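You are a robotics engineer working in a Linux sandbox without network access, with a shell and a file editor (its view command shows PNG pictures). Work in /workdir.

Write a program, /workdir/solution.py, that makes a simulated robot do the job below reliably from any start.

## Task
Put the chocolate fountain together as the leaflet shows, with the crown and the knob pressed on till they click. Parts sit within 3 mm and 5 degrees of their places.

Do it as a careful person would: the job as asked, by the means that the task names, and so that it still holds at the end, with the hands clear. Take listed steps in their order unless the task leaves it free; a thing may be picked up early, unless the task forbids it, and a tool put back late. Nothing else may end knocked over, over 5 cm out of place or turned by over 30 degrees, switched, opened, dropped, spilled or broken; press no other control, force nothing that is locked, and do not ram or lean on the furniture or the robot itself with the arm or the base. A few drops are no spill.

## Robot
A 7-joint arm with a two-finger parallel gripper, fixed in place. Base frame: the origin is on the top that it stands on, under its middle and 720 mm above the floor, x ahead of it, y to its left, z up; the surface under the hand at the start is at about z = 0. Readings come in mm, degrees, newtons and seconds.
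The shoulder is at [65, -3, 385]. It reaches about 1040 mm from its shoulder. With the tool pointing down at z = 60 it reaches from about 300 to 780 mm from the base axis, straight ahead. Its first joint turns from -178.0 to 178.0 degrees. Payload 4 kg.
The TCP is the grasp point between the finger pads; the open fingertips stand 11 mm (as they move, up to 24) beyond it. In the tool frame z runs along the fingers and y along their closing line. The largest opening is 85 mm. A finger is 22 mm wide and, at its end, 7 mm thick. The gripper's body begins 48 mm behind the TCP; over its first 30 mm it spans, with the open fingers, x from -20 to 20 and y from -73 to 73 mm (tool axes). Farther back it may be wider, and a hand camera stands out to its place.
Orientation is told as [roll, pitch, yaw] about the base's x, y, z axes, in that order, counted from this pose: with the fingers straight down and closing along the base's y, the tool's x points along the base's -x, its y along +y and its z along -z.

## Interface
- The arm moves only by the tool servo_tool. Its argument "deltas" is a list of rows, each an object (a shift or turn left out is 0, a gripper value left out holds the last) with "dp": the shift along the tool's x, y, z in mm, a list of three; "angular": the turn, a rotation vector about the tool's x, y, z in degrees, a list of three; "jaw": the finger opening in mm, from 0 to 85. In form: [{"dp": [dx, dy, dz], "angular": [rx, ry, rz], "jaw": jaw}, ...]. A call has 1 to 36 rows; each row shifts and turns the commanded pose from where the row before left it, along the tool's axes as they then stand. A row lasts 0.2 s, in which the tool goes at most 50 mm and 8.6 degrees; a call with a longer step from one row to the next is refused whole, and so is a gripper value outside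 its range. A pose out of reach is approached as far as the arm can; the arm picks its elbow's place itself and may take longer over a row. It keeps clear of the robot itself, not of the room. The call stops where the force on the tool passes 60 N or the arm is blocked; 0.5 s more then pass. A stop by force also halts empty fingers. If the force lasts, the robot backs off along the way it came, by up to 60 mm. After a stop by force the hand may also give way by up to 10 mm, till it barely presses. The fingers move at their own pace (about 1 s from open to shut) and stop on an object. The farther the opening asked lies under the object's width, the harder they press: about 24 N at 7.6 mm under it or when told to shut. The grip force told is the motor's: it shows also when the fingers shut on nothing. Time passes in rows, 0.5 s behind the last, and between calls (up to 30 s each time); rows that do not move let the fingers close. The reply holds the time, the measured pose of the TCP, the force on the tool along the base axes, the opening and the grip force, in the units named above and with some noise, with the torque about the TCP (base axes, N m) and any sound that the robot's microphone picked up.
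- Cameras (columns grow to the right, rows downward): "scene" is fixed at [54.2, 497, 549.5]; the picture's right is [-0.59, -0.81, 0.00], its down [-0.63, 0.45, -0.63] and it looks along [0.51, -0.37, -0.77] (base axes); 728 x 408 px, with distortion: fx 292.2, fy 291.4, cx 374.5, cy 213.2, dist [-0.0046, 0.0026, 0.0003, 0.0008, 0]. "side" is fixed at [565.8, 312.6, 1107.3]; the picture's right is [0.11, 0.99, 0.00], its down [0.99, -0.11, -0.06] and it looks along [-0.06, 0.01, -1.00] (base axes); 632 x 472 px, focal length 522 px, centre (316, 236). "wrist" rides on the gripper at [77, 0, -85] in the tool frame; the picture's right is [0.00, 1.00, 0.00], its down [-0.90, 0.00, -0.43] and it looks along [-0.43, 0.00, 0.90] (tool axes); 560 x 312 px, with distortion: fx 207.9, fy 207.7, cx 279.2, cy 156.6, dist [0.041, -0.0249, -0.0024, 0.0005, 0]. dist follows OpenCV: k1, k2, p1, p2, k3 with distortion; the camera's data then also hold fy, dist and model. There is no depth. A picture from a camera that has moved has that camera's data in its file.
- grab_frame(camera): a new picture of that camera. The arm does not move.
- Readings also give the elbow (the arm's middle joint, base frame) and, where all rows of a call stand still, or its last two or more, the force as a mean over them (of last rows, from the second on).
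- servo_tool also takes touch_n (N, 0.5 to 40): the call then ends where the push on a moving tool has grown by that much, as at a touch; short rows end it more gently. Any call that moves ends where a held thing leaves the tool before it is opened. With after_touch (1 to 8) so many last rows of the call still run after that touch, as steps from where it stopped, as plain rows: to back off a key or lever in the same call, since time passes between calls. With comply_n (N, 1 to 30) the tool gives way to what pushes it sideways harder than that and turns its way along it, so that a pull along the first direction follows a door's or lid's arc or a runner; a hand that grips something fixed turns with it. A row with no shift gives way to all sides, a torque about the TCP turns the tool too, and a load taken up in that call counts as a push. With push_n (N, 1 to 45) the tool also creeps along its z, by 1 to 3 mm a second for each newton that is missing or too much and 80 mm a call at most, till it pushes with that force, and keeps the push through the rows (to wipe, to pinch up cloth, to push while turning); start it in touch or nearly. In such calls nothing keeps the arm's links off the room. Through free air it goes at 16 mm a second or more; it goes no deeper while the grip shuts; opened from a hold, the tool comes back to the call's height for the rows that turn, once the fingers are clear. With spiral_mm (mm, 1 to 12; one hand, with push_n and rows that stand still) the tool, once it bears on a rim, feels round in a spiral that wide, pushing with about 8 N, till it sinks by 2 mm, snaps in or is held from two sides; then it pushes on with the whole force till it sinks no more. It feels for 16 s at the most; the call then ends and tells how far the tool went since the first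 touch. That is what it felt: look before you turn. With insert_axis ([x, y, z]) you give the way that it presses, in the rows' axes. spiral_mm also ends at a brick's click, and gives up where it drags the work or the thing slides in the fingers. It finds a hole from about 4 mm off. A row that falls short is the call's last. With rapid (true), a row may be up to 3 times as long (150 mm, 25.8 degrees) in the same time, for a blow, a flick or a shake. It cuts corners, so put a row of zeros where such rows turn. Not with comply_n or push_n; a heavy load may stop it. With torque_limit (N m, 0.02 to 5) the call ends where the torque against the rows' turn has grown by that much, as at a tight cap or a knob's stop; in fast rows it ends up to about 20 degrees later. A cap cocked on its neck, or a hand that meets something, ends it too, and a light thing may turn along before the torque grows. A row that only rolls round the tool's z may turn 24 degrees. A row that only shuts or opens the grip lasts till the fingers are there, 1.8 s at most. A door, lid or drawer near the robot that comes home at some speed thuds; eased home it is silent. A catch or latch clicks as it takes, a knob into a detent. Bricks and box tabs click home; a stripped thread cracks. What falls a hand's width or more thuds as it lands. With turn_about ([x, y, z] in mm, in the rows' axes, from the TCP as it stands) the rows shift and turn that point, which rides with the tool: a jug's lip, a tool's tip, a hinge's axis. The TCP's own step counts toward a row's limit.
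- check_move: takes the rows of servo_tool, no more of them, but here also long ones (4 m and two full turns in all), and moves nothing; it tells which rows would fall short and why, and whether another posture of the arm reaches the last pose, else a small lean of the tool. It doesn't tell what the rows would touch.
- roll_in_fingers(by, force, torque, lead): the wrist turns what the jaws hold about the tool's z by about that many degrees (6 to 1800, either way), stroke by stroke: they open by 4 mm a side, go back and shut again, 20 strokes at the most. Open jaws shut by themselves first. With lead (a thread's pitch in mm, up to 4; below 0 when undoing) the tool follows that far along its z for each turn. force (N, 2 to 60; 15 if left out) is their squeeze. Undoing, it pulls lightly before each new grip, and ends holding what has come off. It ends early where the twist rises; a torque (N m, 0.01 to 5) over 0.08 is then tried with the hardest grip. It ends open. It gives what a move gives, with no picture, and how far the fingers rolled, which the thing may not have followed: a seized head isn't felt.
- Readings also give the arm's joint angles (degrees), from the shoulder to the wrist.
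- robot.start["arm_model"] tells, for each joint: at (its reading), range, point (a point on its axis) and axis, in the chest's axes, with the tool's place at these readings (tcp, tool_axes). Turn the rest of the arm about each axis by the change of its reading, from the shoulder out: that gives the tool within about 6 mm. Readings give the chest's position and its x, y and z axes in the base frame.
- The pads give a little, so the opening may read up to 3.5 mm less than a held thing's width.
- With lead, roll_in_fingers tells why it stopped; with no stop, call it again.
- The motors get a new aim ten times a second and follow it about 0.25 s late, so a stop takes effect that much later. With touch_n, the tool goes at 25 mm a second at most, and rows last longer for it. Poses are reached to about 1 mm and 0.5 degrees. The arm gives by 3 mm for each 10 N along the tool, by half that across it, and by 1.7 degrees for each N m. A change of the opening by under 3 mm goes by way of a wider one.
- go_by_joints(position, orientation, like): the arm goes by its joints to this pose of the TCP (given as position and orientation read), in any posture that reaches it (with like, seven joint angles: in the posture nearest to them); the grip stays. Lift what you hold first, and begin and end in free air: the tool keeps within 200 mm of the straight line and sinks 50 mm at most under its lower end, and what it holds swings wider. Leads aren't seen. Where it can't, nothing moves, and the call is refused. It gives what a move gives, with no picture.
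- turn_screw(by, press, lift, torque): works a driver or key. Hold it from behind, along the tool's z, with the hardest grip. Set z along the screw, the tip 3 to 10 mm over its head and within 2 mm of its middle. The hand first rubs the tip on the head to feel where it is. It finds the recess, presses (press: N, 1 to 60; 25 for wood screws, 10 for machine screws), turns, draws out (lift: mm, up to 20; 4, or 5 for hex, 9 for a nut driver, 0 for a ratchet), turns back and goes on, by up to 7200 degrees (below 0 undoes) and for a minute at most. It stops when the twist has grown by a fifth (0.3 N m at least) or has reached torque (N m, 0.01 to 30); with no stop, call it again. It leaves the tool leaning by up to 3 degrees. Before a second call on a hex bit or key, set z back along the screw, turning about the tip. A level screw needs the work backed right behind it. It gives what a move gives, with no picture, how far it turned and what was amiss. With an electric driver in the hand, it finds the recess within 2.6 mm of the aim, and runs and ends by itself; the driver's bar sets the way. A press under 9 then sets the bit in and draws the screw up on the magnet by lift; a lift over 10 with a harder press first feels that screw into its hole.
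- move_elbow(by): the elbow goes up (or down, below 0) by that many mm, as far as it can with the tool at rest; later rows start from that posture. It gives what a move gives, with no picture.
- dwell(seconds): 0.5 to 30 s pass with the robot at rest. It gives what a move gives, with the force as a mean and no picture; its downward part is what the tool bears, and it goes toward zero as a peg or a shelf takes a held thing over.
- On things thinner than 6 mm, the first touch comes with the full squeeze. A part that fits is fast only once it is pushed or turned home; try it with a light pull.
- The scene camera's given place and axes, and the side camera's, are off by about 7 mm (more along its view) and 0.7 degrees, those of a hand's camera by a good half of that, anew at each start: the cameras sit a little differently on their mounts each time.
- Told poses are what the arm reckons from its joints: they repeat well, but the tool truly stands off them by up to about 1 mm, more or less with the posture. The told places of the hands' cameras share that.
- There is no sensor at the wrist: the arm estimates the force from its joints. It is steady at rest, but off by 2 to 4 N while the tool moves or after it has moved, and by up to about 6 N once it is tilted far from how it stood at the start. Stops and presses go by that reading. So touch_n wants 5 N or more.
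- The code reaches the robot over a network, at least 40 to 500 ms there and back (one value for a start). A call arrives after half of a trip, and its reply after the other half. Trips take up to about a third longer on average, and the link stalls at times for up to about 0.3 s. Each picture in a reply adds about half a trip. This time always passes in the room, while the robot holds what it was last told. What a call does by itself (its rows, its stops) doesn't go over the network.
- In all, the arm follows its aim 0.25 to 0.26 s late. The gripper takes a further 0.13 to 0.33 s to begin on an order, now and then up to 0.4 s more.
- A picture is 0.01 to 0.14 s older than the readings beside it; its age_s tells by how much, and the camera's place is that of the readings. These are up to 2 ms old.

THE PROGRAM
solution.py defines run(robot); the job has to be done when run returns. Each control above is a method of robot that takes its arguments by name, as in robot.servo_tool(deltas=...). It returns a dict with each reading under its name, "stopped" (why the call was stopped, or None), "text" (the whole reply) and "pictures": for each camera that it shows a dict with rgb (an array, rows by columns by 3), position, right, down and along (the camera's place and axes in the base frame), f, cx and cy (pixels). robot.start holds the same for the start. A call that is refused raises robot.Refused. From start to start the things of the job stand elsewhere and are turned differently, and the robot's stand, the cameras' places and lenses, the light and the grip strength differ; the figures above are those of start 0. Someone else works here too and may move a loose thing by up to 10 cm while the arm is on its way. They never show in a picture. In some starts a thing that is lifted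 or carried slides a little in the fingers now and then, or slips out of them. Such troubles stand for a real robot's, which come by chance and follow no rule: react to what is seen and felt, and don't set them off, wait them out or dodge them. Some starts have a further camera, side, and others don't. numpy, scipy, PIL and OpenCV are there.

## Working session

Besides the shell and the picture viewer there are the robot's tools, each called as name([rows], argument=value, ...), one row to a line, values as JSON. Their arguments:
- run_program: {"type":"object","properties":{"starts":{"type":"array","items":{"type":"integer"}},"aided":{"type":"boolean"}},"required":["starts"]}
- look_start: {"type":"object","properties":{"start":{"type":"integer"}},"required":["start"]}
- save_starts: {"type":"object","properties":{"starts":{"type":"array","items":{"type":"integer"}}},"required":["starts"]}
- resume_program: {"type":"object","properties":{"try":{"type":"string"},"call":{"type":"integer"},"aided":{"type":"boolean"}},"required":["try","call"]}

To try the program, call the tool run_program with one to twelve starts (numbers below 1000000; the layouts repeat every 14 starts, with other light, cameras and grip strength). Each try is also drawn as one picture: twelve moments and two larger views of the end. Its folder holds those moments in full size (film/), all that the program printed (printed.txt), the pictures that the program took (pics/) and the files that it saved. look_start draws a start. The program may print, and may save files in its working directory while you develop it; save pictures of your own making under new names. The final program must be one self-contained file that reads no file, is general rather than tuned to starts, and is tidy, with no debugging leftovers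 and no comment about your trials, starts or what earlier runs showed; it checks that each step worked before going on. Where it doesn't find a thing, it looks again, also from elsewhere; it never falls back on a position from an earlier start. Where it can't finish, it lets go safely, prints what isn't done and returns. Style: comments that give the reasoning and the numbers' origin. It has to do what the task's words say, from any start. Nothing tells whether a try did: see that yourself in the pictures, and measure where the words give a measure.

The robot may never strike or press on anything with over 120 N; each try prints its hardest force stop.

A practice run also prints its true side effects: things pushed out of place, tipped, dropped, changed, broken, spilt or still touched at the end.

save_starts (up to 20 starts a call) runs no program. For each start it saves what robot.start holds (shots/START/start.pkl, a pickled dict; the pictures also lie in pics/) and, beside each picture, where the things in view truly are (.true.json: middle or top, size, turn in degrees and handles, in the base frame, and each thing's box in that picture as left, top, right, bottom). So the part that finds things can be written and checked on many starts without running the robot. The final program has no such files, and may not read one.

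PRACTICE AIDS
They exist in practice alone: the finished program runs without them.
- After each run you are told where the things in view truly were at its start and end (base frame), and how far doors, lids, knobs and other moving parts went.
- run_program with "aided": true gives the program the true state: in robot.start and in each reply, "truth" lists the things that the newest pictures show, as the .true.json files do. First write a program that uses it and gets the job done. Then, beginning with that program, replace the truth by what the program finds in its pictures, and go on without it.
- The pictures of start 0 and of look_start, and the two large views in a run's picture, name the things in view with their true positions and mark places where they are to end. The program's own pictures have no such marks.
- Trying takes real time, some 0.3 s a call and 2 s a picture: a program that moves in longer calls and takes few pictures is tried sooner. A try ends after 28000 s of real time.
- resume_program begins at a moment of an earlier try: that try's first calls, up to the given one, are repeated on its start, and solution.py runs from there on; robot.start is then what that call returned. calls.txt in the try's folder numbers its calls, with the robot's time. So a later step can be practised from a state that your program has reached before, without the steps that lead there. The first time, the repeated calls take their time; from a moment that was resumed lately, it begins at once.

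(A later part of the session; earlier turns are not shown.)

```bash
cd /workdir && sed -n 1060,1651p solution.py
```

```text
    x, y, z = pose(-UP * WRIST) - SHOULDER
    return np.linalg.norm([x, y, max(z, 0)])


def strain(pose):
    """A cost for a wrist that is much twisted, or near the ends of its reach (240 to 735 mm from the shoulder)."""
    wrist = pose(-UP * WRIST) - SHOULDER
    twist = wrap(azimuth_of(-pose.R[:, 1]) - 90 - azimuth_of(wrist))
    beyond = max(np.linalg.norm(wrist) - 690, 270 - elbow_room(pose), 0)
    return (beyond / 2.5) ** 2 + (twist / 25) ** 2 + (max(abs(twist) - 100, 0) / 2) ** 2


def poses_along(route):
    return [a.turned(s * turn_from(a.R, b.R)).shifted(s * (b.p - a.p))
            for a, b in zip(route, route[1:]) for s in np.linspace(0, 1, 20)]


# ---------------------------------------------------------------------- the job

SLACK = 11     # the auger's square socket can turn this far each way on the shaft
TWISTS = (9, -9, 18, -18, 27, -27, 36, -36, 45)  # a quarter turn, in steps within that slack
PLAY = 18      # the fingers open this much wider than a part, to pass it on both sides
CARRYING = 18  # mm a row, or 90 mm a second: slow enough that a tall part which slips out may land on its feet
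TOUCH = 7      # the least rise that the force reading, which errs by 2 to 4 N in motion, tells for sure
BUMP = 10      # the same with more margin, for moves that should meet nothing


class Job:
    def __init__(self, robot):
        self.arm, self.scene = Arm(robot), Scene()
        self.mishaps = (Trouble, robot.Refused)
        self.rack = {}       # where each part stood at first: flat and free once it is taken
        self.board = 0.0     # the direction of the blue board, and so of the square peg that the auger stands on
        self.tried = []      # the grips that have come to nothing since a part was last lifted
        self.way = None      # how the part in the fingers was taken,
        self.gripped = 0.0   # and the opening then

    # ------------------------------------------------------------------ getting about

    def feel(self, goal, **options):
        """A move that may end at a touch. Tells whether it got to the goal."""
        arm, scene = self.arm, self.scene
        arrived = arm.go(goal, **options)
        name = scene.held
        if name and ('left the tool' in (arm.stopped or '') or arm.width < self.gripped - 5):  # the pads give 3.5
            scene.loose[name], scene.held = Pose([*(arm.tool * scene.in_hand).p[:2], BOARD]), None
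            arm.grip(self.gripped + PLAY)  # the fingers may have shut on the tower instead
            raise Trouble(f'the {name} slipped out of the fingers')
        if arrived and np.linalg.norm(goal.p - arm.tool.p) > 15:  # more than it gives under the hardest press
            raise Trouble('the arm fell short of its goal')
        return arrived

    def move(self, goal, **options):
        """A move through free air."""
        if not self.feel(goal, **options):
            raise Trouble(f'the arm was stopped: {self.arm.stopped}')

    def load(self):
        """Points on the held part, in the tool frame."""
        scene = self.scene
        return scene.in_hand(SHAPES[scene.held].skin) if scene.held else np.zeros((0, 3))

    def raised(self, pose, height=CLEAR - 12):
        """The pose, lifted till the hand and its load are above that height: by default, above the crown's top."""
        lowest = min(pose(np.r_[HAND_BODY, self.load()])[:, 2].min(), pose.p[2] - 25)
        return pose.shifted(UP * max(height - lowest, 0))

    def effort(self, pose, opening, but=None):
        """A cost for a pose of the hand that is cramped, or hard to reach."""
        return self.scene.crowding(pose, opening, but) + strain(pose) + strain(self.raised(pose))

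    def route(self, goal, height=CLEAR - 12):
        """Up, across and not down again. The hand turns the way that keeps the last joint off its stops."""
        start, goal = self.raised(self.arm.tool, height), self.raised(goal, height)
        headings = []
        for pose in (start, goal):
            bearing = azimuth_of(pose.p - SHOULDER)
            headings.append(bearing + wrap(azimuth_of(-pose.R[:, 1]) - 90 - bearing))
        route = [start, goal]
        if abs(headings[1] - headings[0]) > 160:  # in one piece, the turn might go the other way round
            route.insert(1, Pose((start.p + goal.p) / 2, turn(UP * (headings[1] - headings[0]) / 2) @ start.R))
        if height < CLEAR + 100 and min(map(elbow_room, poses_along(route))) < 260:  # it would fold the arm up
            return self.route(goal, height + 20)
        return route

    def carrying_route(self, goal):
        """The way for the held part: low over the table to beside the goal, and only there upward.

        So it has little height to fall if the grip fails. The hand that leans over a tier has no room beside
        the fountain, so tiers go straight up; being flat, they hardly ever land on their back.
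        """
        def crowding(pose):
            return self.scene.crowding(pose, self.gripped, load=self.load())

        toward = azimuth_of(self.arm.tool.p - goal.p)
        spots = [goal.shifted(far * heading(toward + a)) for far in (70, 110, 150, 200) for a in (0, -25, 25, -50, 50)]
        for height in (35, 55, 85) if STEPS[self.scene.held].lean < 30 else ():  # 35 clears the peg on the board
            for spot in spots:
                route = self.route(spot.shifted(-UP * spot.p[2]), height) + [spot, goal]
                allowed = min(crowding(route[0]), 50) + 1  # it may start as close as 8 mm to a neighbour
                if all(crowding(pose) < allowed for pose in poses_along(route)[::-1]):
                    return route
        return self.route(goal)

    def follow(self, route, pace, jaw=None):
        if route[0].p[2] > self.arm.tool.p[2] + 3:
            self.move(route[0], pace=pace)
        for pose in route[1:]:
            self.move(pose, pace=pace, jaw=jaw)

    def carry_to(self, poses, height):
        """Carry the held part to that height above the first of these poses that is in reach; tells its index."""
        for k, pose in enumerate(poses[:12]):
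            route = self.carrying_route(pose.shifted(UP * height))
            if self.arm.reaches(route + [pose]):
                self.follow(route, CARRYING)
                return k
        raise Trouble(f'the place for the {self.scene.held} is out of reach')

    def travel(self, goal, jaw=None):
        """Go to above the goal, over everything."""
        self.follow(self.route(goal), 48, jaw)  # a row goes 50 mm at most

    def unwind(self):
        """Straight moves wind the arm up toward its joints' stops: swing it, high up, into its plain posture."""
        plain = Pose([400, 300, 420], hand(40, 10))  # over the middle of the table
        self.arm.go(self.raised(self.arm.tool, CLEAR + 110))
        try:
            self.arm.swing_to(plain)
        except self.arm.robot.Refused:  # from some postures the swing would stray too far: go there straight first
            self.travel(plain)
            self.arm.swing_to(plain)

    def look_from(self, pose):
        """A picture from that pose, or from as little above it as there is room."""
        while self.scene.crowding(pose, 85, load=self.load()) and pose.p[2] < self.raised(pose).p[2]:
            pose = pose.shifted(UP * 20)
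        self.travel(pose, jaw=None if self.scene.held else 85)
        if self.arm.tool.p[2] > pose.p[2] + 3 and not self.feel(pose, touch=BUMP):  # a lost part may be in the way
            self.move(self.arm.tool.shifted(UP * 30))
        return self.arm.look()

    # ------------------------------------------------------------------ finding things

    def survey(self):
        """Look over the table, learn how the camera sits on the hand, and find all parts."""
        arm, scene = self.arm, self.scene
        self.unwind()
        # Target, azimuth, lean and distance: the left, the middle and the right of the table, the ends twice.
        views = [((410, 650, 20), 60, 30, 360), ((410, 650, 20), 130, 25, 360), ((400, 360, 40), 45, 10, 340),
                 ((440, 60, 20), 90, 0, 360), ((440, 60, 20), 0, 10, 400)]
        pictures = []
        for view in views:
            self.travel(viewpoint(*view), jaw=85)
            pictures.append(arm.look())
        # The large rings can be told apart even before the camera's place is known.
        rings = ('basin', 'largest tier', 'large tier', 'small tier')
        self.learn_mount([(SHAPES[name], pose) for name in rings
                          for _, pose in scan(SHAPES[name], Pose(UP * BOARD), pictures, *AREA, slack=4)[:1]], pictures)
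        # Larger parts first: the places they take are then ruled out for the smaller ones.
        names = (*rings, 'base', 'tower', 'smallest tier', 'crown', 'knob', 'auger')
        missing = [name for name in names if not scene.search(name, pictures)]
        for name in sorted(missing, key=lambda n: -SHAPES[n].height):  # know the tall ones before going low
            if name == 'base' or not self.pick_out(name, pictures, AREA):
                self.look_for(name)
        self.board = board_turn(pictures, scene.loose['auger'].p)
        self.rack = {**scene.loose, 'auger': scene.loose['basin']}  # the auger's own place has the peg in it
        # From afar a shift of the camera looks like a turn; close views with the hand turned tell the two apart.
        for _ in range(3):
            close = [self.look_from(Pose(scene.loose['basin'].p + UP * 95, hand(a))) for a in (-75, 15, 105)]
            if not any(self.has_moved('basin', [picture]) for picture in close):
                pictures += close
                break
        self.learn_mount([(SHAPES[name], pose) for name, pose in scene.loose.items() if name not in WHITE], pictures)

    def learn_mount(self, sightings, pictures):
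        for _ in range(2):
            self.arm.mount, sightings = calibrate(sightings, pictures, self.arm.mount)
            for picture in pictures:
                picture.set_mount(self.arm.mount)

    def look_over(self, place, aside=0, twist=0):
        """A picture of a place on the table from high above, and from so many mm to the side."""
        place, bearing = place * [1, 1, 0], azimuth_of(place - SHOULDER)
        far = flat_distance(place, SHOULDER)
        pose = viewpoint(place, bearing + twist, np.clip((far - 450) / 10, 10, 35), 380)  # a lean lengthens the reach
        return self.look_from(self.raised(pose.shifted(heading(bearing + 90) * aside)))

    def look_closely(self, name, place):
        """Two pictures of a part at that place, 90 mm apart and from 180 mm above it; none if that is out of reach."""
        shape = SHAPES[name]
        middle, distance = place(shape.middle), 180 + shape.height / 2
        # At a lean of 25 degrees the camera looks straight down.
        poses = [viewpoint(middle, azimuth, lean, distance) for lean in (25, 0) for azimuth in AZIMUTHS]
        pose = min(poses, key=lambda p: self.effort(p, 85))
        poses = [pose.shifted(pose.R[:, 1] * aside) for aside in (-45, 45)]
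        if not self.arm.reaches(self.route(poses[0]) + [poses[0], *map(self.raised, poses), poses[1]]):
            return []
        return [self.look_from(pose) for pose in poses]

    def pick_out(self, name, pictures, area):
        """Seek a part in these far views, and go close to each likely place to make sure."""
        scene = self.scene
        if name == 'base':
            return scene.search_base(pictures, area)
        best = SURE
        for _, guess in scene.candidates(name, pictures, area, scene.loose.get(name)):
            middle, views = guess(SHAPES[name].middle)[:2], self.look_closely(name, guess)
            for merit, pose in scene.candidates(name, views, (middle - 20, middle + 20), guess) if views else ():
                if merit > best:
                    best, scene.loose[name] = merit, pose
            if best > CERTAIN:
                break
        return best > SURE

    def look_for(self, name, near=None):
        """Find a part that is not where it was: look round its last place, then over the whole table."""
        if near is not None:
            # Three views side by side, so that heights can be told.
            pictures = [self.look_over(near, aside) for aside in (-110, 0, 110)]
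            far = 220 if name in TALL else 140  # a part is moved or bounces 140 mm at most; a tall one topples too
            if self.pick_out(name, pictures, np.clip([near[:2] - far, near[:2] + far], *AREA)):
                return
        for twist in (25, -25):
            pictures = [self.look_over(np.array([430.0, y, 0]), twist=twist) for y in range(-20, 800, 150)]
            if self.pick_out(name, pictures, AREA):
                return
        raise Impasse(f'the {name} is nowhere to be seen')

    def inspect_fountain(self, height=160):
        """Measure the fountain in a picture from above: its axis by the widest part, its turn by the console."""
        scene = self.scene
        for _ in range(3):
            pictures = [self.look_from(Pose(scene.base([25, 0, height]), hand(scene.console)))]
            if scene.sight_fountain('basin' if scene.built else 'base', pictures):
                scene.sight_fountain('base', pictures, spread=0.2)
                return pictures[0]
            self.look_for('base', scene.base.p)
        raise Trouble('the fountain is not to be seen from above')

    def has_moved(self, name, pictures):
        """Measure a loose part again; if it is gone from its place, find it anew and say so."""
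        scene = self.scene
        before = scene.loose[name]
        fit = scene.sight(name, before, pictures[-1:])
        if fit.quality < SEEN - 0.1 * (len(pictures) > 1) or fit.share < 0.15:  # in the second, the fingers shade it
            self.look_for(name, before.p)
            return True
        scene.loose[name] = scene.sight(name, fit.pose, pictures, 1).pose if len(pictures) > 1 else fit.pose
        return flat_distance(fit.pose.p, before.p) > 8  # about the room on each side of the open fingers

    # ------------------------------------------------------------------ taking a part

    def placing_azimuths(self, name, way):
        """Round parts go on at any azimuth. The auger's square socket stands like the peg, and must meet the shaft."""
        if name != 'auger':
            return AZIMUTHS
        return way.azimuth + wrap(self.scene.console - self.board, 90) + np.array([0, -90, 90])

    def placing_cost(self, name, in_hand, azimuth):
        scene, step = self.scene, STEPS[name]
        pose = holding(in_hand, scene.home(name).p, azimuth)
        cost = scene.crowding(pose, step.width + PLAY, name)
        cost += strain(pose) + strain(pose.shifted(UP * step.stations[0]))
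        if name in ('basin', 'auger', 'knob'):  # keep the console in view: past the basin it shows only aslant
            cost += ((abs(wrap(azimuth - scene.console)) - 47 * (name == 'basin')) / 5) ** 2
        return cost
< truncated lines 268-312 >
...          self.move(backed_off(arm.tool, 2 if on_edge else 30))
            if on_edge:
                return True
            raise Trouble(f'the hand met something on its way to the {name}')
        if self.has_moved(name, pictures + [arm.look()]):
            return False
        if np.linalg.norm(grip().p - arm.tool.p) > 1.2:  # the arm reaches poses to about 1 mm
            self.feel(grip(), pace=3, touch=BUMP)
        return True

    def fetch(self, name):
        """Take a part and lift it. One that lies awkwardly is only stood up on its board, to be taken anew."""
        arm, scene = self.arm, self.scene
        for count in range(4):
            self.unwind()
            way = self.choose_way(name)
            self.tried.append(way.grip(scene.loose[name]))
            if self.approach(name, way, first=count == 0):
                break
        else:
            raise Trouble(f'the {name} is not where it seems to be')
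        arm.grip(0)
        if name in TIERS and way.past:
            self.turn_over(name, way)
            raise Trouble(f'the {name} had to be turned over first')
        part, awkward = scene.loose[name], way.past or (name == 'tower' and scene.is_in_basin(name))
        # The opening tells whether the fingers hold the intended place; to pick a part up, any firm hold will do.
        if not (arm.width > 0.7 * way.width if way.past else abs(arm.width - way.width) < 2.5):
            arm.grip(way.width + PLAY)
            raise Trouble(f'the {name} could not be gripped')
        in_hand = arm.tool.inverse() * scene.loose.pop(name)
        in_hand.p[1] = way.grip(part).inverse()(part.p)[1]  # the fingers have pushed it to their middle
        scene.held, scene.in_hand, self.way, self.gripped = name, in_hand, way, arm.width
        self.tried.clear()
        self.move(arm.tool.shifted(UP * 25), pace=8)
        if awkward:
            self.put_back()
            raise Trouble(f'the {name} had to be picked up first')

    def let_go(self, ease=2.5):
        """Let go of a part that stands on something, and draw the hand back."""
        arm, scene, name = self.arm, self.scene, self.scene.held
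        scene.loose[name], scene.held = arm.tool * scene.in_hand, None
        self.move(arm.tool.shifted(UP * ease))  # take the load off, so that the fingers don't drag the part
        arm.grip(self.gripped + PLAY)
        self.move(backed_off(arm.tool, 60), pace=15)

    def put_back(self):
        """Set the held part down where it stood at first, as upright as the table lets the hand lean."""
        scene, name = self.scene, self.scene.held
        if self.has_clicked(name):  # lifting it would take the fountain apart
            return self.let_go()
        lean = np.degrees(np.arctan2(scene.in_hand.axis[0], -scene.in_hand.axis[2]))
        if name not in TALL:  # beyond these leans the camera or the flange would touch the board
            lean = np.clip(lean, -48, 55)
        elif abs(lean) > 100 or (name == 'auger' and self.gripped > 13):  # held from its foot: laid in the open
            lean = self.way.lean
        poses = []
        for azimuth in AZIMUTHS:
            points = self.load() @ hand(azimuth, lean).T
            poses.append(Pose(self.rack[name].p - [*points.mean(0)[:2], points[:, 2].min()], hand(azimuth, lean)))
        poses.sort(key=lambda p: self.effort(p, self.gripped + PLAY))
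        pose = poses[self.carry_to(poses, 45)]
        if self.feel(pose.shifted(UP * 45), pace=25, touch=BUMP):
            self.feel(pose.shifted(-UP * 15), pace=5, touch=TOUCH)
        self.let_go()

    def turn_over(self, name, way):
        """Stand up a tier that lies on its back, and whose wall the fingers have just pinched.

        As it is lifted, the pads swing that wall upright, which turns the tier by about 50 degrees. The hand tips
        it on by 80 and lets it topple onto its rim where the basin stood: from a tilt under 70 it falls upright.
        """
        arm, scene = self.arm, self.scene
        over = np.cross(arm.tool.R @ way.past, UP) @ arm.tool.R  # the turn (tool axes) that raises the pinched side
        over /= np.linalg.norm(over)
        in_hand = (arm.tool.inverse() * scene.loose[name]).turned(50 * over, about=np.zeros(3))
        self.move(arm.tool.shifted(UP * 100), pace=6)  # till its far side hangs free
        if arm.width < 2:
            raise Trouble(f'the {name} could not be gripped')
        del scene.loose[name]
        scene.held, scene.in_hand, self.way, self.gripped = name, in_hand, way, arm.width
        poses = [Pose(self.rack['basin'].p, hand(azimuth, way.lean) @ turn(80 * over)) for azimuth in AZIMUTHS]
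        poses = sorted((self.raised(pose, BOARD + 12) for pose in poses), key=lambda p: self.effort(p, 85))
        pose = poses[self.carry_to(poses, 45)]
        self.move(pose.shifted(UP * 45), pace=25)
        self.feel(pose, pace=5, touch=BUMP)
        scene.loose[name], scene.held = self.rack['basin'], None
        arm.grip(85)
        # It now leans on the lower pad, which would drag it along: so that finger is made steep as it draws back.
        tip = arm.tool([0, -np.sign(way.past[1]) * 85 / 2, fingertip(85)])
        self.move(arm.tool.turned(-65 * arm.tool.R @ over, about=tip).shifted(-50 * arm.tool.axis), pace=5)

    # ------------------------------------------------------------------ putting it in its place

    def over_seat(self, azimuth, height, offset=np.zeros(3)):
        """The tool pose that holds the part upright, that far above its seat."""
        scene = self.scene
        return holding(scene.in_hand, scene.home(scene.held).p + UP * height + offset, azimuth)

    def line_up(self, azimuth, stations, bumped=False):
        """Come down station by station, looking at the part and at its place."""
        scene, name = self.scene, self.scene.held
        for height in stations:
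            first = height == STEPS[name].stations[0]
            if not self.feel(self.over_seat(azimuth, height), pace=25, touch=None if first else TOUCH + 1):
                self.move(self.arm.tool.shifted(UP * 8))
            pictures = [self.arm.look()]
            scene.sight_held(pictures[0], bumped)
            if name == 'basin':  # it hides the base but for the console's tip, which is enough for a check
                seen = not scene.console_is_gone(pictures)
            else:
                seen = any(scene.sight_fountain(guide, pictures, 2) for guide in (STEPS[name].guide, 'basin'))
            if name == 'auger':
                scene.sight_fountain('base', pictures, spread=0.2)
            if first and not seen:
                raise Trouble('the fountain is not where it was')

    def lower(self, azimuth, offset):
        """Lower the part till it bears on something, and tell how far above its seat that is."""
        arm, scene, name = self.arm, self.scene, self.scene.held
        step = STEPS[name]
        free = self.feel(self.over_seat(azimuth, step.enters + 5, offset), pace=4, touch=TOUCH)
        for height in (3.5, 2):  # joints stick a little: each correction on the way down takes out most of the rest
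            goal = self.over_seat(azimuth, step.enters + height, offset)
            if free and flat_distance(goal.p, arm.tool.p) > 0.35:
                free = self.feel(goal, touch=TOUCH)
        # The arm gives 0.3 mm a newton and the part may sit a little high in the fingers, so aim 8 mm too deep.
        goal = self.over_seat(azimuth, -8, offset)
        if free and self.feel(goal, pace=3, touch=TOUCH) and not self.has_clicked(name):
            raise Trouble(f'the {name} met nothing at its place')
        gap = (arm.tool * scene.in_hand).p[2] - scene.home(name).p[2]
        if step.clicks and gap < step.within and not self.has_clicked(name):  # it rests on its catch
            self.feel(goal, pace=2, touch=14)  # about what the pads pass on before they slide
        return gap

    def square_up(self):
        """Turn the auger to the middle of its slack, since it could sit more than 5 degrees off and that doesn't show.

        First it goes to one end, where the pads slide round its thin rod at a harmless 0.15 N m, then halfway back.
        """
        for degrees in (2 * SLACK, -SLACK):
            self.move(self.arm.tool.turned(UP * degrees, about=self.scene.base.p), pace=2)

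    def has_clicked(self, name):
        return STEPS[name].clicks and ('snap' in self.arm.heard or 'click' in self.arm.heard)

    def install(self):
        """Bring the held part to its place, let go of it there and look whether it stays."""
        arm, scene, name = self.arm, self.scene, self.scene.held
        step = STEPS[name]
        azimuths = sorted(self.placing_azimuths(name, self.way),
                          key=lambda a: self.placing_cost(name, scene.in_hand, a))
        azimuth = azimuths[self.carry_to([self.over_seat(a, 0) for a in azimuths], step.stations[0])]
        self.line_up(azimuth, step.stations)
        # If it rests on a rim, look again and try again, then 1 and 2 mm to each side.
        offsets = [np.zeros(3)] * 2 + [r * heading(azimuth + a) for r in (1, 2) for a in (0, 180, 90, 270)]
        twist, twists = 0, list(TWISTS)
        while True:
            gap = self.lower(azimuth + twist, offsets[0])
            if gap < step.within or self.has_clicked(name):
                break
            if name == 'auger' and gap < step.enters - 1.5 and twists:  # in the socket's mouth, but not square to it
                twist = twists.pop(0)
            else:
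                offsets.pop(0)
            self.move(arm.tool.shifted(UP * (step.stations[-1] - min(gap, step.enters) + 2)), pace=6)
            if not offsets:
                raise Trouble(f'the {name} does not go home')
            self.line_up(azimuth + twist, step.stations[-1:], bumped=True)
        if name == 'auger':
            self.square_up()
            self.let_go(ease=0)  # lifted at all, it would spin as it dropped back
        else:
            self.let_go()
        fit = scene.sight_at_home(name, arm.look())
        if fit.quality > SEEN:
            scene.loose[name] = fit.pose
        elif step.guide != 'tower':  # steel shows poorly against steel, but a ring that was felt to seat can't get away
            raise Trouble(f'the {name} is not to be seen at its place')

    def press(self, name, forces):
        """Press on a part's top with the fingertips, up to a click; tells how far above its seat it is then."""
        opening = 44 if name == 'crown' else 0  # on the crown's rim, which is 48 to 54 across; else on the middle
        top = self.scene.home(name)(UP * (SHAPES[name].height + fingertip(opening)))
        pose = min((Pose(top, hand(azimuth)) for azimuth in AZIMUTHS), key=lambda p: self.effort(p, opening, name))
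        self.travel(pose.shifted(UP * 20), jaw=opening)
        self.move(pose.shifted(UP * 20), pace=25)
        for force in forces:
            if not self.has_clicked(name):
                self.feel(pose.shifted(-UP * force * 0.4), pace=3, touch=force)  # a little more than the arm gives
        gap = self.arm.tool.p[2] - pose.p[2]
        self.feel(pose.shifted(UP * 40), pace=15)
        return gap

    def is_on(self, name):
        """Whether a part sits in its place. The auger also stands 9 mm too high, which doesn't show: so feel it."""
        scene = self.scene
        if name == 'auger' and scene.is_home(name, scene.loose[name]):
            scene.loose[name] = scene.home(name).shifted(UP * self.press(name, (TOUCH,)))
        return scene.is_home(name, scene.loose[name])

    def take_stock(self, name):
        """After a mishap, find out anew where the fountain and the part are."""
        scene = self.scene
        if scene.held not in (None, 'auger'):  # the slim auger hides nothing, and is safer in the fingers
            self.put_back()
        if self.has_clicked(name):
            return
        if not scene.held:
            self.unwind()
        if scene.built:
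            picture = self.inspect_fountain(CLEAR + 15)  # from high up, since a lost part may be standing on it
        elif flat_distance(scene.loose[name].p, scene.base.p) > 140:  # nearer than that, the basin covers the base
            self.inspect_fountain()
        if not scene.held:
            self.look_for(name, scene.loose[name].p)
        # A falling tower may take the auger with it. That is seen to once the tower is clear of the basin.
        if name == 'tower' and not scene.is_in_basin(name) and scene.sight_at_home('auger', picture).quality < SEEN:
            scene.loose['auger'] = scene.home(scene.built.pop())
            raise Trouble('the auger has been knocked over')

    def attempt(self, name):
        """One try at fitting a part, from whatever state it is in."""
        scene = self.scene
        if not (scene.held or self.has_clicked(name) or self.is_on(name)):
            self.fetch(name)
        if scene.held:
            self.install()
            if not (self.has_clicked(name) or self.is_on(name)):
                raise Trouble(f'the {name} does not sit right')
        if STEPS[name].clicks and not self.has_clicked(name):
            self.press(name, (20, 35))  # a catch may take more force than a weak grip passes on
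            if not self.has_clicked(name):
                raise Trouble(f'the {name} does not click')

    def build(self):
        """Fit the first part that is missing, till none is. Each gets ten tries, of which an impasse uses four."""
        scene, tries = self.scene, dict.fromkeys(STEPS, 0)
        while scene.missing:
            name = scene.missing[0]
            tries[name] += 1
            if tries[name] > 10:
                raise Trouble(f'the {name} could not be fitted')
            try:
                if tries[name] > 1:
                    self.take_stock(name)
                self.attempt(name)
            except self.mishaps as mishap:
                print(f'Fitting the {name}: {mishap}.')
                tries[name] += 3 * isinstance(mishap, Impasse)
            else:
                del scene.loose[name]
                scene.built.append(name)
                self.arm.heard = ''

    def withdraw(self):
        """Set down what is still held, on its board or else right below, and draw the hand up."""
        arm = self.arm
        try:
            if self.scene.held:
                self.put_back()
        except self.mishaps:
            if self.scene.held:
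                arm.step(-UP * arm.tool.p[2], pace=5, touch=TOUCH)
                arm.grip(self.gripped + PLAY)
        arm.go(self.raised(arm.tool, CLEAR + 30), pace=25)

    def run(self):
        try:
            self.survey()
            self.inspect_fountain()
            self.build()
            print('The fountain is put together.')
        except self.mishaps as mishap:
            print(f'Giving up: {mishap}. Not fitted:', ', '.join(self.scene.missing))
        self.withdraw()


def run(robot):
    Job(robot).run()
```

run_program(starts=[248,249,250,251,252,253,254,255,256,257,258,259], aided=false)

```text
start 248: the program ran to its end; ended at 509 s after 276 calls; force stops 0; side effects: none; picture: runs/043_start248/film.png
truly, at the start (base frame, mm): chocolate fountain base middle [442.0, 350.0, 43.0], turned 104.0 degrees; fountain basin middle [370.0, 54.0, 27.0], turned 91.0 degrees; fountain auger middle [515.0, 35.0, 92.0], turned 91.0 degrees; fountain tower middle [517.0, -36.0, 92.0], turned 91.0 degrees; largest fountain tier middle [343.0, 611.0, 22.0], turned 90.0 degrees; large fountain tier middle [489.0, 738.0, 22.0], turned 90.0 degrees; small fountain tier middle [488.0, 600.0, 22.0], turned 90.0 degrees; smallest fountain tier middle [339.0, 751.0, 22.0], turned 90.0 degrees; fountain crown middle [514.0, 100.0, 21.0], turned 91.0 degrees; control knob middle [513.0, 167.0, 19.0], turned 91.0 degrees; leaflet middle [117.0, 465.0, 133.0], turned 100.0 degrees
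truly, at the end (base frame, mm): chocolate fountain base middle [442.0, 350.0, 43.0], turned 104.0 degrees; fountain basin middle [412.0, 342.0, 78.0], turned 141.0 degrees; fountain auger middle [411.0, 342.0, 155.0], turned 104.0 degrees; fountain tower middle [411.0, 342.0, 147.0], turned 136.0 degrees; largest fountain tier middle [411.0, 342.0, 113.0], turned -1.0 degrees; large fountain tier middle [411.0, 341.0, 141.0], turned 53.0 degrees; small fountain tier middle [411.0, 341.0, 169.0], turned 71.0 degrees; smallest fountain tier middle [411.0, 342.0, 197.0], turned 16.0 degrees; fountain crown middle [411.0, 342.0, 233.0], turned 90.0 degrees; control knob middle [520.0, 369.0, 40.0], turned 92.0 degrees
The fountain is put together.

start 249: the program ran to its end; ended at 650 s after 296 calls; force stops 0; side effects: none; picture: runs/043_start249/film.png
truly, at the start (base frame, mm): chocolate fountain base middle [391.0, 375.0, 43.0], turned 87.0 degrees; fountain basin middle [355.0, 57.0, 27.0], turned 90.0 degrees; fountain auger middle [500.0, 36.0, 92.0], turned 90.0 degrees; fountain tower middle [501.0, -35.0, 92.0], turned 90.0 degrees; largest fountain tier middle [337.0, 551.0, 22.0], turned 96.0 degrees; large fountain tier middle [467.0, 694.0, 22.0], turned 96.0 degrees; small fountain tier middle [483.0, 557.0, 22.0], turned 96.0 degrees; smallest fountain tier middle [317.0, 689.0, 22.0], turned 96.0 degrees; fountain crown middle [499.0, 101.0, 21.0], turned 90.0 degrees; control knob middle [499.0, 168.0, 19.0], turned 90.0 degrees; leaflet middle [115.0, 456.0, 133.0], turned 96.0 degrees; teal drying board middle [400.0, 618.0, 5.0], turned 96.0 degrees
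truly, at the end (base frame, mm): chocolate fountain base middle [391.0, 375.0, 43.0], turned 87.0 degrees; fountain basin middle [358.0, 377.0, 78.0], turned 120.0 degrees; fountain auger middle [359.0, 377.0, 155.0], turned 87.0 degrees; fountain tower middle [358.0, 378.0, 147.0], turned 139.0 degrees; largest fountain tier middle [358.0, 377.0, 113.0], turned 17.0 degrees; large fountain tier middle [358.0, 378.0, 141.0], turned 107.0 degrees; small fountain tier middle [359.0, 378.0, 169.0], turned 155.0 degrees; smallest fountain tier middle [359.0, 378.0, 197.0], turned 46.0 degrees; fountain crown middle [358.0, 378.0, 233.0], turned 98.0 degrees; control knob middle [471.0, 371.0, 41.0], turned 71.0 degrees; teal drying board middle [400.0, 618.0, 5.0], turned 96.0 degrees; leaflet middle [115.0, 456.0, 133.0], turned 96.0 degrees
The fountain is put together.

start 250: the program ran to its end; ended at 505 s after 286 calls; force stops 0; side effects: none; picture: runs/043_start250/film.png
truly, at the start (base frame, mm): chocolate fountain base middle [438.0, 380.0, 43.0], turned 59.0 degrees; fountain basin middle [359.0, 48.0, 27.0], turned 92.0 degrees; fountain auger middle [505.0, 31.0, 92.0], turned 92.0 degrees; fountain tower middle [507.0, -40.0, 92.0], turned 92.0 degrees; largest fountain tier middle [344.0, 597.0, 22.0], turned 87.0 degrees; large fountain tier middle [494.0, 718.0, 22.0], turned 87.0 degrees; small fountain tier middle [488.0, 580.0, 22.0], turned 87.0 degrees; smallest fountain tier middle [345.0, 737.0, 22.0], turned 87.0 degrees; fountain crown middle [502.0, 96.0, 21.0], turned 92.0 degrees; control knob middle [500.0, 163.0, 19.0], turned 92.0 degrees; leaflet middle [126.0, 382.0, 133.0], turned 91.0 degrees
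truly, at the end (base frame, mm): chocolate fountain base middle [438.0, 380.0, 43.0], turned 59.0 degrees; fountain basin middle [410.0, 396.0, 78.0], turned 101.0 degrees; fountain auger middle [411.0, 397.0, 155.0], turned 60.0 degrees; fountain tower middle [410.0, 396.0, 147.0], turned 154.0 degrees; largest fountain tier middle [410.0, 396.0, 113.0], turned 76.0 degrees; large fountain tier middle [410.0, 395.0, 141.0], turned 76.0 degrees; small fountain tier middle [410.0, 395.0, 169.0], turned 136.0 degrees; smallest fountain tier middle [410.0, 396.0, 197.0], turned 46.0 degrees; fountain crown middle [410.0, 396.0, 233.0], turned 101.0 degrees; control knob middle [507.0, 340.0, 40.0], turned 43.0 degrees; blue drying board middle [404.0, 49.0, 12.0], turned 92.0 degrees; leaflet middle [126.0, 382.0, 133.0], turned 91.0 degrees
The fountain is put together.

start 251: the program ran to its end; ended at 1250 s after 465 calls; force stops 0; side effects: none; picture: runs/043_start251/film.png
truly, at the start (base frame, mm): chocolate fountain base middle [384.0, 335.0, 43.0], turned 87.0 degrees; fountain basin middle [361.0, 36.0, 27.0], turned 97.0 degrees; fountain auger middle [507.0, 32.0, 92.0], turned 97.0 degrees; fountain tower middle [516.0, -38.0, 92.0], turned 97.0 degrees; largest fountain tier middle [330.0, 600.0, 22.0], turned 94.0 degrees; large fountain tier middle [467.0, 736.0, 22.0], turned 94.0 degrees; small fountain tier middle [476.0, 599.0, 22.0], turned 94.0 degrees; smallest fountain tier middle [316.0, 739.0, 22.0], turned 94.0 degrees; fountain crown middle [499.0, 97.0, 21.0], turned 97.0 degrees; control knob middle [490.0, 163.0, 19.0], turned 97.0 degrees; blue drying board middle [405.0, 42.0, 12.0], turned 97.0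 degrees
truly, at the end (base frame, mm): chocolate fountain base middle [384.0, 335.0, 43.0], turned 87.0 degrees; fountain basin middle [353.0, 337.0, 78.0], turned 146.0 degrees; fountain auger middle [352.0, 337.0, 155.0], turned 86.0 degrees; fountain tower middle [515.0, -42.0, 92.0], turned 176.0 degrees; largest fountain tier middle [330.0, 600.0, 22.0], turned 94.0 degrees; large fountain tier middle [467.0, 736.0, 22.0], turned 94.0 degrees; small fountain tier middle [476.0, 599.0, 22.0], turned 94.0 degrees; smallest fountain tier middle [316.0, 739.0, 22.0], turned 94.0 degrees; fountain crown middle [532.0, 93.0, 21.0], turned 74.0 degrees; control knob middle [539.0, 166.0, 15.0], turned 62.0 degrees; blue drying board middle [405.0, 42.0, 12.0], turned 97.0 degrees
Fitting the basin: the basin slipped out of the fingers.
Fitting the tower: the tower slipped out of the fingers.
Fitting the tower: the tower is nowhere to be seen.
Fitting the tower: the tower is nowhere to be seen.
Fitting the tower: the tower had to be picked up first.
Giving up: the tower could not be fitted. Not fitted: tower, largest tier, large tier, small tier, smallest tier, crown, knob

start 252: the program ran to its end; ended at 840 s after 442 calls; force stops 0; side effects: none; picture: runs/043_start252/film.png
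truly, at the start (base frame, mm): chocolate fountain base middle [380.0, 332.0, 43.0], turned 81.0 degrees; fountain basin middle [370.0, 55.0, 27.0], turned 90.0 degrees; fountain auger middle [515.0, 33.0, 92.0], turned 90.0 degrees; fountain tower middle [515.0, -38.0, 92.0], turned 90.0 degrees; largest fountain tier middle [345.0, 573.0, 22.0], turned 97.0 degrees; large fountain tier middle [474.0, 718.0, 22.0], turned 97.0 degrees; small fountain tier middle [491.0, 581.0, 22.0], turned 97.0 degrees; smallest fountain tier middle [324.0, 712.0, 22.0], turned 97.0 degrees; fountain crown middle [515.0, 98.0, 21.0], turned 90.0 degrees; control knob middle [515.0, 165.0, 19.0], turned 90.0 degrees; leaflet middle [106.0, 423.0, 133.0], turned 88.0 degrees
truly, at the end (base frame, mm): chocolate fountain base middle [380.0, 332.0, 43.0], turned 81.0 degrees; fountain basin middle [348.0, 336.0, 78.0], turned 118.0 degrees; fountain auger middle [349.0, 337.0, 155.0], turned 80.0 degrees; fountain tower middle [348.0, 335.0, 147.0], turned 139.0 degrees; largest fountain tier middle [348.0, 335.0, 113.0], turned 59.0 degrees; large fountain tier middle [349.0, 335.0, 141.0], turned 119.0 degrees; small fountain tier middle [349.0, 335.0, 169.0], turned 133.0 degrees; smallest fountain tier middle [348.0, 335.0, 197.0], turned -2.0 degrees; fountain crown middle [348.0, 335.0, 233.0], turned 95.0 degrees; control knob middle [459.0, 320.0, 40.0], turned 63.0 degrees; blue drying board middle [415.0, 55.0, 12.0], turned 90.0 degrees; leaflet middle [106.0, 423.0, 133.0], turned 88.0 degrees
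Fitting the auger: the auger slipped out of the fingers.
Fitting the auger: the auger slipped out of the fingers.
Fitting the auger: the auger had to be picked up first.
Fitting the small tier: the small tier slipped out of the fingers.
The fountain is put together.

start 253: the program ran to its end; ended at 1296 s after 435 calls; force stops 0; side effects: none; picture: runs/043_start253/film.png
truly, at the start (base frame, mm): chocolate fountain base middle [410.0, 362.0, 43.0], turned 60.0 degrees; fountain basin middle [369.0, 46.0, 27.0], turned 93.0 degrees; fountain auger middle [515.0, 31.0, 92.0], turned 93.0 degrees; fountain tower middle [519.0, -40.0, 92.0], turned 93.0 degrees; largest fountain tier middle [345.0, 601.0, 22.0], turned 87.0 degrees; large fountain tier middle [496.0, 722.0, 22.0], turned 87.0 degrees; small fountain tier middle [489.0, 584.0, 22.0], turned 87.0 degrees; smallest fountain tier middle [347.0, 741.0, 22.0], turned 87.0 degrees; fountain crown middle [512.0, 96.0, 21.0], turned 93.0 degrees; control knob middle [509.0, 163.0, 19.0], turned 93.0 degrees; blue drying board middle [414.0, 48.0, 12.0], turned 93.0 degrees
truly, at the end (base frame, mm): chocolate fountain base middle [410.0, 362.0, 43.0], turned 60.0 degrees; fountain basin middle [382.0, 377.0, 78.0], turned 102.0 degrees; fountain auger middle [382.0, 378.0, 155.0], turned 61.0 degrees; fountain tower middle [497.0, 243.0, 24.0], turned 112.0 degrees; largest fountain tier middle [345.0, 601.0, 22.0], turned 87.0 degrees; large fountain tier middle [496.0, 722.0, 22.0], turned 87.0 degrees; small fountain tier middle [489.0, 584.0, 22.0], turned 87.0 degrees; smallest fountain tier middle [347.0, 741.0, 22.0], turned 87.0 degrees; fountain crown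 middle [512.0, 96.0, 21.0], turned 93.0 degrees; control knob middle [509.0, 163.0, 19.0], turned 93.0 degrees; teal drying board middle [418.0, 658.0, 5.0], turned 87.0 degrees; leaflet middle [137.0, 477.0, 133.0], turned 94.0 degrees
Fitting the tower: the tower slipped out of the fingers.
Fitting the tower: the tower is nowhere to be seen.
Fitting the tower: the tower is nowhere to be seen.
Fitting the tower: the tower is not where it seems to be.
Giving up: the tower could not be fitted. Not fitted: tower, largest tier, large tier, small tier, smallest tier, crown, knob

start 254: the program ran to its end; ended at 685 s after 365 calls; force stops 0; side effects: none; picture: runs/043_start254/film.png
truly, at the start (base frame, mm): chocolate fountain base middle [420.0, 346.0, 43.0], turned 71.0 degrees; fountain basin middle [369.0, 53.0, 27.0], turned 93.0 degrees; fountain auger middle [514.0, 39.0, 92.0], turned 93.0 degrees; fountain tower middle [518.0, -32.0, 92.0], turned 93.0 degrees; largest fountain tier middle [327.0, 602.0, 22.0], turned 84.0 degrees; large fountain tier middle [484.0, 714.0, 22.0], turned 84.0 degrees; small fountain tier middle [470.0, 577.0, 22.0], turned 84.0 degrees; smallest fountain tier middle [336.0, 742.0, 22.0], turned 84.0 degrees; fountain crown middle [511.0, 103.0, 21.0], turned 93.0 degrees; control knob middle [508.0, 170.0, 19.0], turned 93.0 degrees; blue drying board middle [413.0, 56.0, 12.0], turned 93.0 degrees
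truly, at the end (base frame, mm): chocolate fountain base middle [420.0, 346.0, 43.0], turned 71.0 degrees; fountain basin middle [391.0, 357.0, 78.0], turned 113.0 degrees; fountain auger middle [390.0, 357.0, 155.0], turned 72.0 degrees; fountain tower middle [390.0, 357.0, 147.0], turned 142.0 degrees; largest fountain tier middle [390.0, 358.0, 113.0], turned -16.0 degrees; large fountain tier middle [390.0, 357.0, 141.0], turned 80.0 degrees; small fountain tier middle [389.0, 358.0, 169.0], turned 103.0 degrees; smallest fountain tier middle [390.0, 358.0, 197.0], turned 44.0 degrees; fountain crown middle [390.0, 357.0, 233.0], turned 102.0 degrees; control knob middle [496.0, 321.0, 40.0], turned 56.0 degrees; blue drying board middle [413.0, 56.0, 12.0], turned 93.0 degrees
Fitting the large tier: the large tier slipped out of the fingers.
Fitting the small tier: the small tier slipped out of the fingers.
Fitting the knob: the knob slipped out of the fingers.
The fountain is put together.

start 255: the program ran to its end; ended at 718 s after 369 calls; force stops 0; side effects: none; picture: runs/043_start255/film.png
truly, at the start (base frame, mm): chocolate fountain base middle [421.0, 366.0, 43.0], turned 86.0 degrees; fountain basin middle [366.0, 46.0, 27.0], turned 99.0 degrees; fountain auger middle [513.0, 46.0, 92.0], turned 99.0 degrees; fountain tower middle [523.0, -24.0, 92.0], turned 99.0 degrees; largest fountain tier middle [339.0, 602.0, 22.0], turned 90.0 degrees; large fountain tier middle [484.0, 730.0, 22.0], turned 90.0 degrees; small fountain tier middle [484.0, 592.0, 22.0], turned 90.0 degrees; smallest fountain tier middle [334.0, 742.0, 22.0], turned 90.0 degrees; fountain crown middle [503.0, 110.0, 21.0], turned 99.0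 degrees; control knob middle [493.0, 176.0, 19.0], turned 99.0 degrees; blue drying board middle [410.0, 53.0, 12.0], turned 99.0 degrees
truly, at the end (base frame, mm): chocolate fountain base middle [421.0, 366.0, 43.0], turned 86.0 degrees; fountain basin middle [388.0, 369.0, 78.0], turned 129.0 degrees; fountain auger middle [389.0, 369.0, 155.0], turned 86.0 degrees; fountain tower middle [388.0, 369.0, 147.0], turned 149.0 degrees; largest fountain tier middle [388.0, 369.0, 113.0], turned -1.0 degrees; large fountain tier middle [388.0, 369.0, 141.0], turned 69.0 degrees; small fountain tier middle [389.0, 368.0, 169.0], turned 85.0 degrees; smallest fountain tier middle [389.0, 369.0, 197.0], turned 23.0 degrees; fountain crown middle [388.0, 369.0, 233.0], turned 97.0 degrees; control knob middle [500.0, 360.0, 40.0], turned 77.0 degrees; teal drying board middle [409.0, 662.0, 5.0], turned 90.0 degrees; blue drying board middle [410.0, 53.0, 12.0], turned 99.0 degrees
Fitting the largest tier: the largest tier slipped out of the fingers.
Fitting the smallest tier: the smallest tier slipped out of the fingers.
Fitting the smallest tier: the smallest tier slipped out of the fingers.
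The fountain is put together.

start 256: the program ran to its end; ended at 591 s after 274 calls; force stops 0; side effects: none; picture: runs/043_start256/film.png
truly, at the start (base frame, mm): chocolate fountain base middle [412.0, 363.0, 43.0], turned 61.0 degrees; fountain basin middle [361.0, 41.0, 27.0], turned 96.0 degrees; fountain auger middle [507.0, 34.0, 92.0], turned 96.0 degrees; fountain tower middle [515.0, -36.0, 92.0], turned 96.0 degrees; largest fountain tier middle [336.0, 582.0, 22.0], turned 88.0 degrees; large fountain tier middle [485.0, 705.0, 22.0], turned 88.0 degrees; small fountain tier middle [481.0, 568.0, 22.0], turned 88.0 degrees; smallest fountain tier middle [336.0, 722.0, 22.0], turned 88.0 degrees; fountain crown middle [501.0, 99.0, 21.0], turned 96.0 degrees; control knob middle [493.0, 166.0, 19.0], turned 96.0 degrees; leaflet middle [107.0, 408.0, 133.0], turned 88.0 degrees; teal drying board middle [408.0, 640.0, 5.0], turned 88.0 degrees
truly, at the end (base frame, mm): chocolate fountain base middle [412.0, 363.0, 43.0], turned 60.0 degrees; fountain basin middle [385.0, 379.0, 78.0], turned 106.0 degrees; fountain auger middle [384.0, 379.0, 155.0], turned 60.0 degrees; fountain tower middle [384.0, 379.0, 147.0], turned 146.0 degrees; largest fountain tier middle [384.0, 378.0, 113.0], turned -12.0 degrees; large fountain tier middle [384.0, 378.0, 141.0], turned 78.0 degrees; small fountain tier middle [384.0, 378.0, 169.0], turned 127.0 degrees; smallest fountain tier middle [384.0, 378.0, 197.0], turned 36.0 degrees; fountain crown middle [384.0, 379.0, 233.0], turned 95.0 degrees; control knob middle [482.0, 324.0, 40.0], turned 46.0 degrees; blue drying board middle [406.0, 46.0, 12.0], turned 96.0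 degrees; leaflet middle [107.0, 408.0, 133.0], turned 88.0 degrees
The fountain is put together.

start 257: the program ran to its end; ended at 520 s after 299 calls; force stops 0; side effects: none; picture: runs/043_start257/film.png
truly, at the start (base frame, mm): chocolate fountain base middle [382.0, 399.0, 43.0], turned 70.0 degrees; fountain basin middle [370.0, 55.0, 27.0], turned 90.0 degrees; fountain auger middle [515.0, 33.0, 92.0], turned 90.0 degrees; fountain tower middle [515.0, -38.0, 92.0], turned 90.0 degrees; largest fountain tier middle [319.0, 602.0, 22.0], turned 90.0 degrees; large fountain tier middle [465.0, 730.0, 22.0], turned 90.0 degrees; small fountain tier middle [464.0, 592.0, 22.0], turned 90.0 degrees; smallest fountain tier middle [315.0, 742.0, 22.0], turned 90.0 degrees; fountain crown middle [515.0, 98.0, 21.0], turned 90.0 degrees; control knob middle [515.0, 165.0, 19.0], turned 90.0 degrees; blue drying board middle [415.0, 55.0, 12.0], turned 90.0 degrees
truly, at the end (base frame, mm): chocolate fountain base middle [381.0, 399.0, 43.0], turned 70.0 degrees; fountain basin middle [352.0, 410.0, 78.0], turned 106.0 degrees; fountain auger middle [351.0, 410.0, 155.0], turned 70.0 degrees; fountain tower middle [352.0, 409.0, 147.0], turned 135.0 degrees; largest fountain tier middle [352.0, 409.0, 113.0], turned -15.0 degrees; large fountain tier middle [352.0, 409.0, 141.0], turned 80.0 degrees; small fountain tier middle [352.0, 409.0, 169.0], turned 128.0 degrees; smallest fountain tier middle [352.0, 409.0, 197.0], turned 20.0 degrees; fountain crown middle [352.0, 409.0, 233.0], turned 95.0 degrees; control knob middle [456.0, 371.0, 40.0], turned 51.0 degrees; leaflet middle [90.0, 364.0, 133.0], turned 91.0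 degrees; teal drying board middle [390.0, 662.0, 5.0], turned 90.0 degrees; blue drying board middle [415.0, 55.0, 12.0], turned 90.0 degrees
The fountain is put together.

start 258: the program ran to its end; ended at 513 s after 274 calls; force stops 0; side effects: none; picture: runs/043_start258/film.png
truly, at the start (base frame, mm): chocolate fountain base middle [408.0, 402.0, 43.0], turned 76.0 degrees; fountain basin middle [366.0, 53.0, 27.0], turned 92.0 degrees; fountain auger middle [512.0, 36.0, 92.0], turned 92.0 degrees; fountain tower middle [514.0, -35.0, 92.0], turned 92.0 degrees; largest fountain tier middle [331.0, 617.0, 22.0], turned 87.0 degrees; large fountain tier middle [482.0, 738.0, 22.0], turned 87.0 degrees; small fountain tier middle [476.0, 601.0, 22.0], turned 87.0 degrees; smallest fountain tier middle [333.0, 757.0, 22.0], turned 87.0 degrees; fountain crown middle [510.0, 101.0, 21.0], turned 92.0 degrees; control knob middle [508.0, 168.0, 19.0], turned 92.0 degrees; leaflet middle [106.0, 443.0, 133.0], turned 96.0 degrees
truly, at the end (base frame, mm): chocolate fountain base middle [408.0, 402.0, 43.0], turned 76.0 degrees; fountain basin middle [376.0, 409.0, 78.0], turned 111.0 degrees; fountain auger middle [377.0, 410.0, 155.0], turned 76.0 degrees; fountain tower middle [375.0, 409.0, 147.0], turned 142.0 degrees; largest fountain tier middle [375.0, 409.0, 113.0], turned -13.0 degrees; large fountain tier middle [376.0, 408.0, 141.0], turned 76.0 degrees; small fountain tier middle [376.0, 409.0, 169.0], turned 118.0 degrees; smallest fountain tier middle [376.0, 409.0, 197.0], turned 28.0 degrees; fountain crown middle [375.0, 409.0, 233.0], turned 101.0 degrees; control knob middle [485.0, 382.0, 41.0],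 turned 62.0 degrees; teal drying board middle [404.0, 674.0, 5.0], turned 87.0 degrees; leaflet middle [106.0, 443.0, 133.0], turned 96.0 degrees
The fountain is put together.

start 259: the program ran to its end; ended at 635 s after 369 calls; force stops 0; side effects: none; picture: runs/043_start259/film.png
truly, at the start (base frame, mm): chocolate fountain base middle [402.0, 346.0, 43.0], turned 120.0 degrees; fountain basin middle [360.0, 55.0, 27.0], turned 93.0 degrees; fountain auger middle [506.0, 40.0, 92.0], turned 93.0 degrees; fountain tower middle [509.0, -31.0, 92.0], turned 93.0 degrees; largest fountain tier middle [345.0, 575.0, 22.0], turned 91.0 degrees; large fountain tier middle [487.0, 705.0, 22.0], turned 91.0 degrees; small fountain tier middle [490.0, 567.0, 22.0], turned 91.0 degrees; smallest fountain tier middle [337.0, 715.0, 22.0], turned 91.0 degrees; fountain crown middle [503.0, 105.0, 21.0], turned 93.0 degrees; control knob middle [500.0, 172.0, 19.0], turned 93.0 degrees; blue drying board middle [405.0, 58.0, 12.0], turned 93.0 degrees
truly, at the end (base frame, mm): chocolate fountain base middle [402.0, 346.0, 43.0], turned 120.0 degrees; fountain basin middle [375.0, 330.0, 78.0], turned 158.0 degrees; fountain auger middle [374.0, 330.0, 155.0], turned 118.0 degrees; fountain tower middle [375.0, 330.0, 147.0], turned 147.0 degrees; largest fountain tier middle [376.0, 329.0, 113.0], turned 50.0 degrees; large fountain tier middle [375.0, 330.0, 141.0], turned 50.0 degrees; small fountain tier middle [375.0, 330.0, 169.0], turned 66.0 degrees; smallest fountain tier middle [375.0, 330.0, 197.0], turned -3.0 degrees; fountain crown middle [375.0, 330.0, 233.0], turned 102.0 degrees; control knob middle [471.0, 386.0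, 40.0], turned 103.0 degrees; teal drying board middle [414.0, 636.0, 5.0], turned 91.0 degrees; leaflet middle [135.0, 481.0, 133.0], turned 87.0 degrees
Fitting the smallest tier: the smallest tier slipped out of the fingers.
Fitting the smallest tier: the smallest tier slipped out of the fingers.
Fitting the smallest tier: the smallest tier slipped out of the fingers.
The fountain is put together.
```

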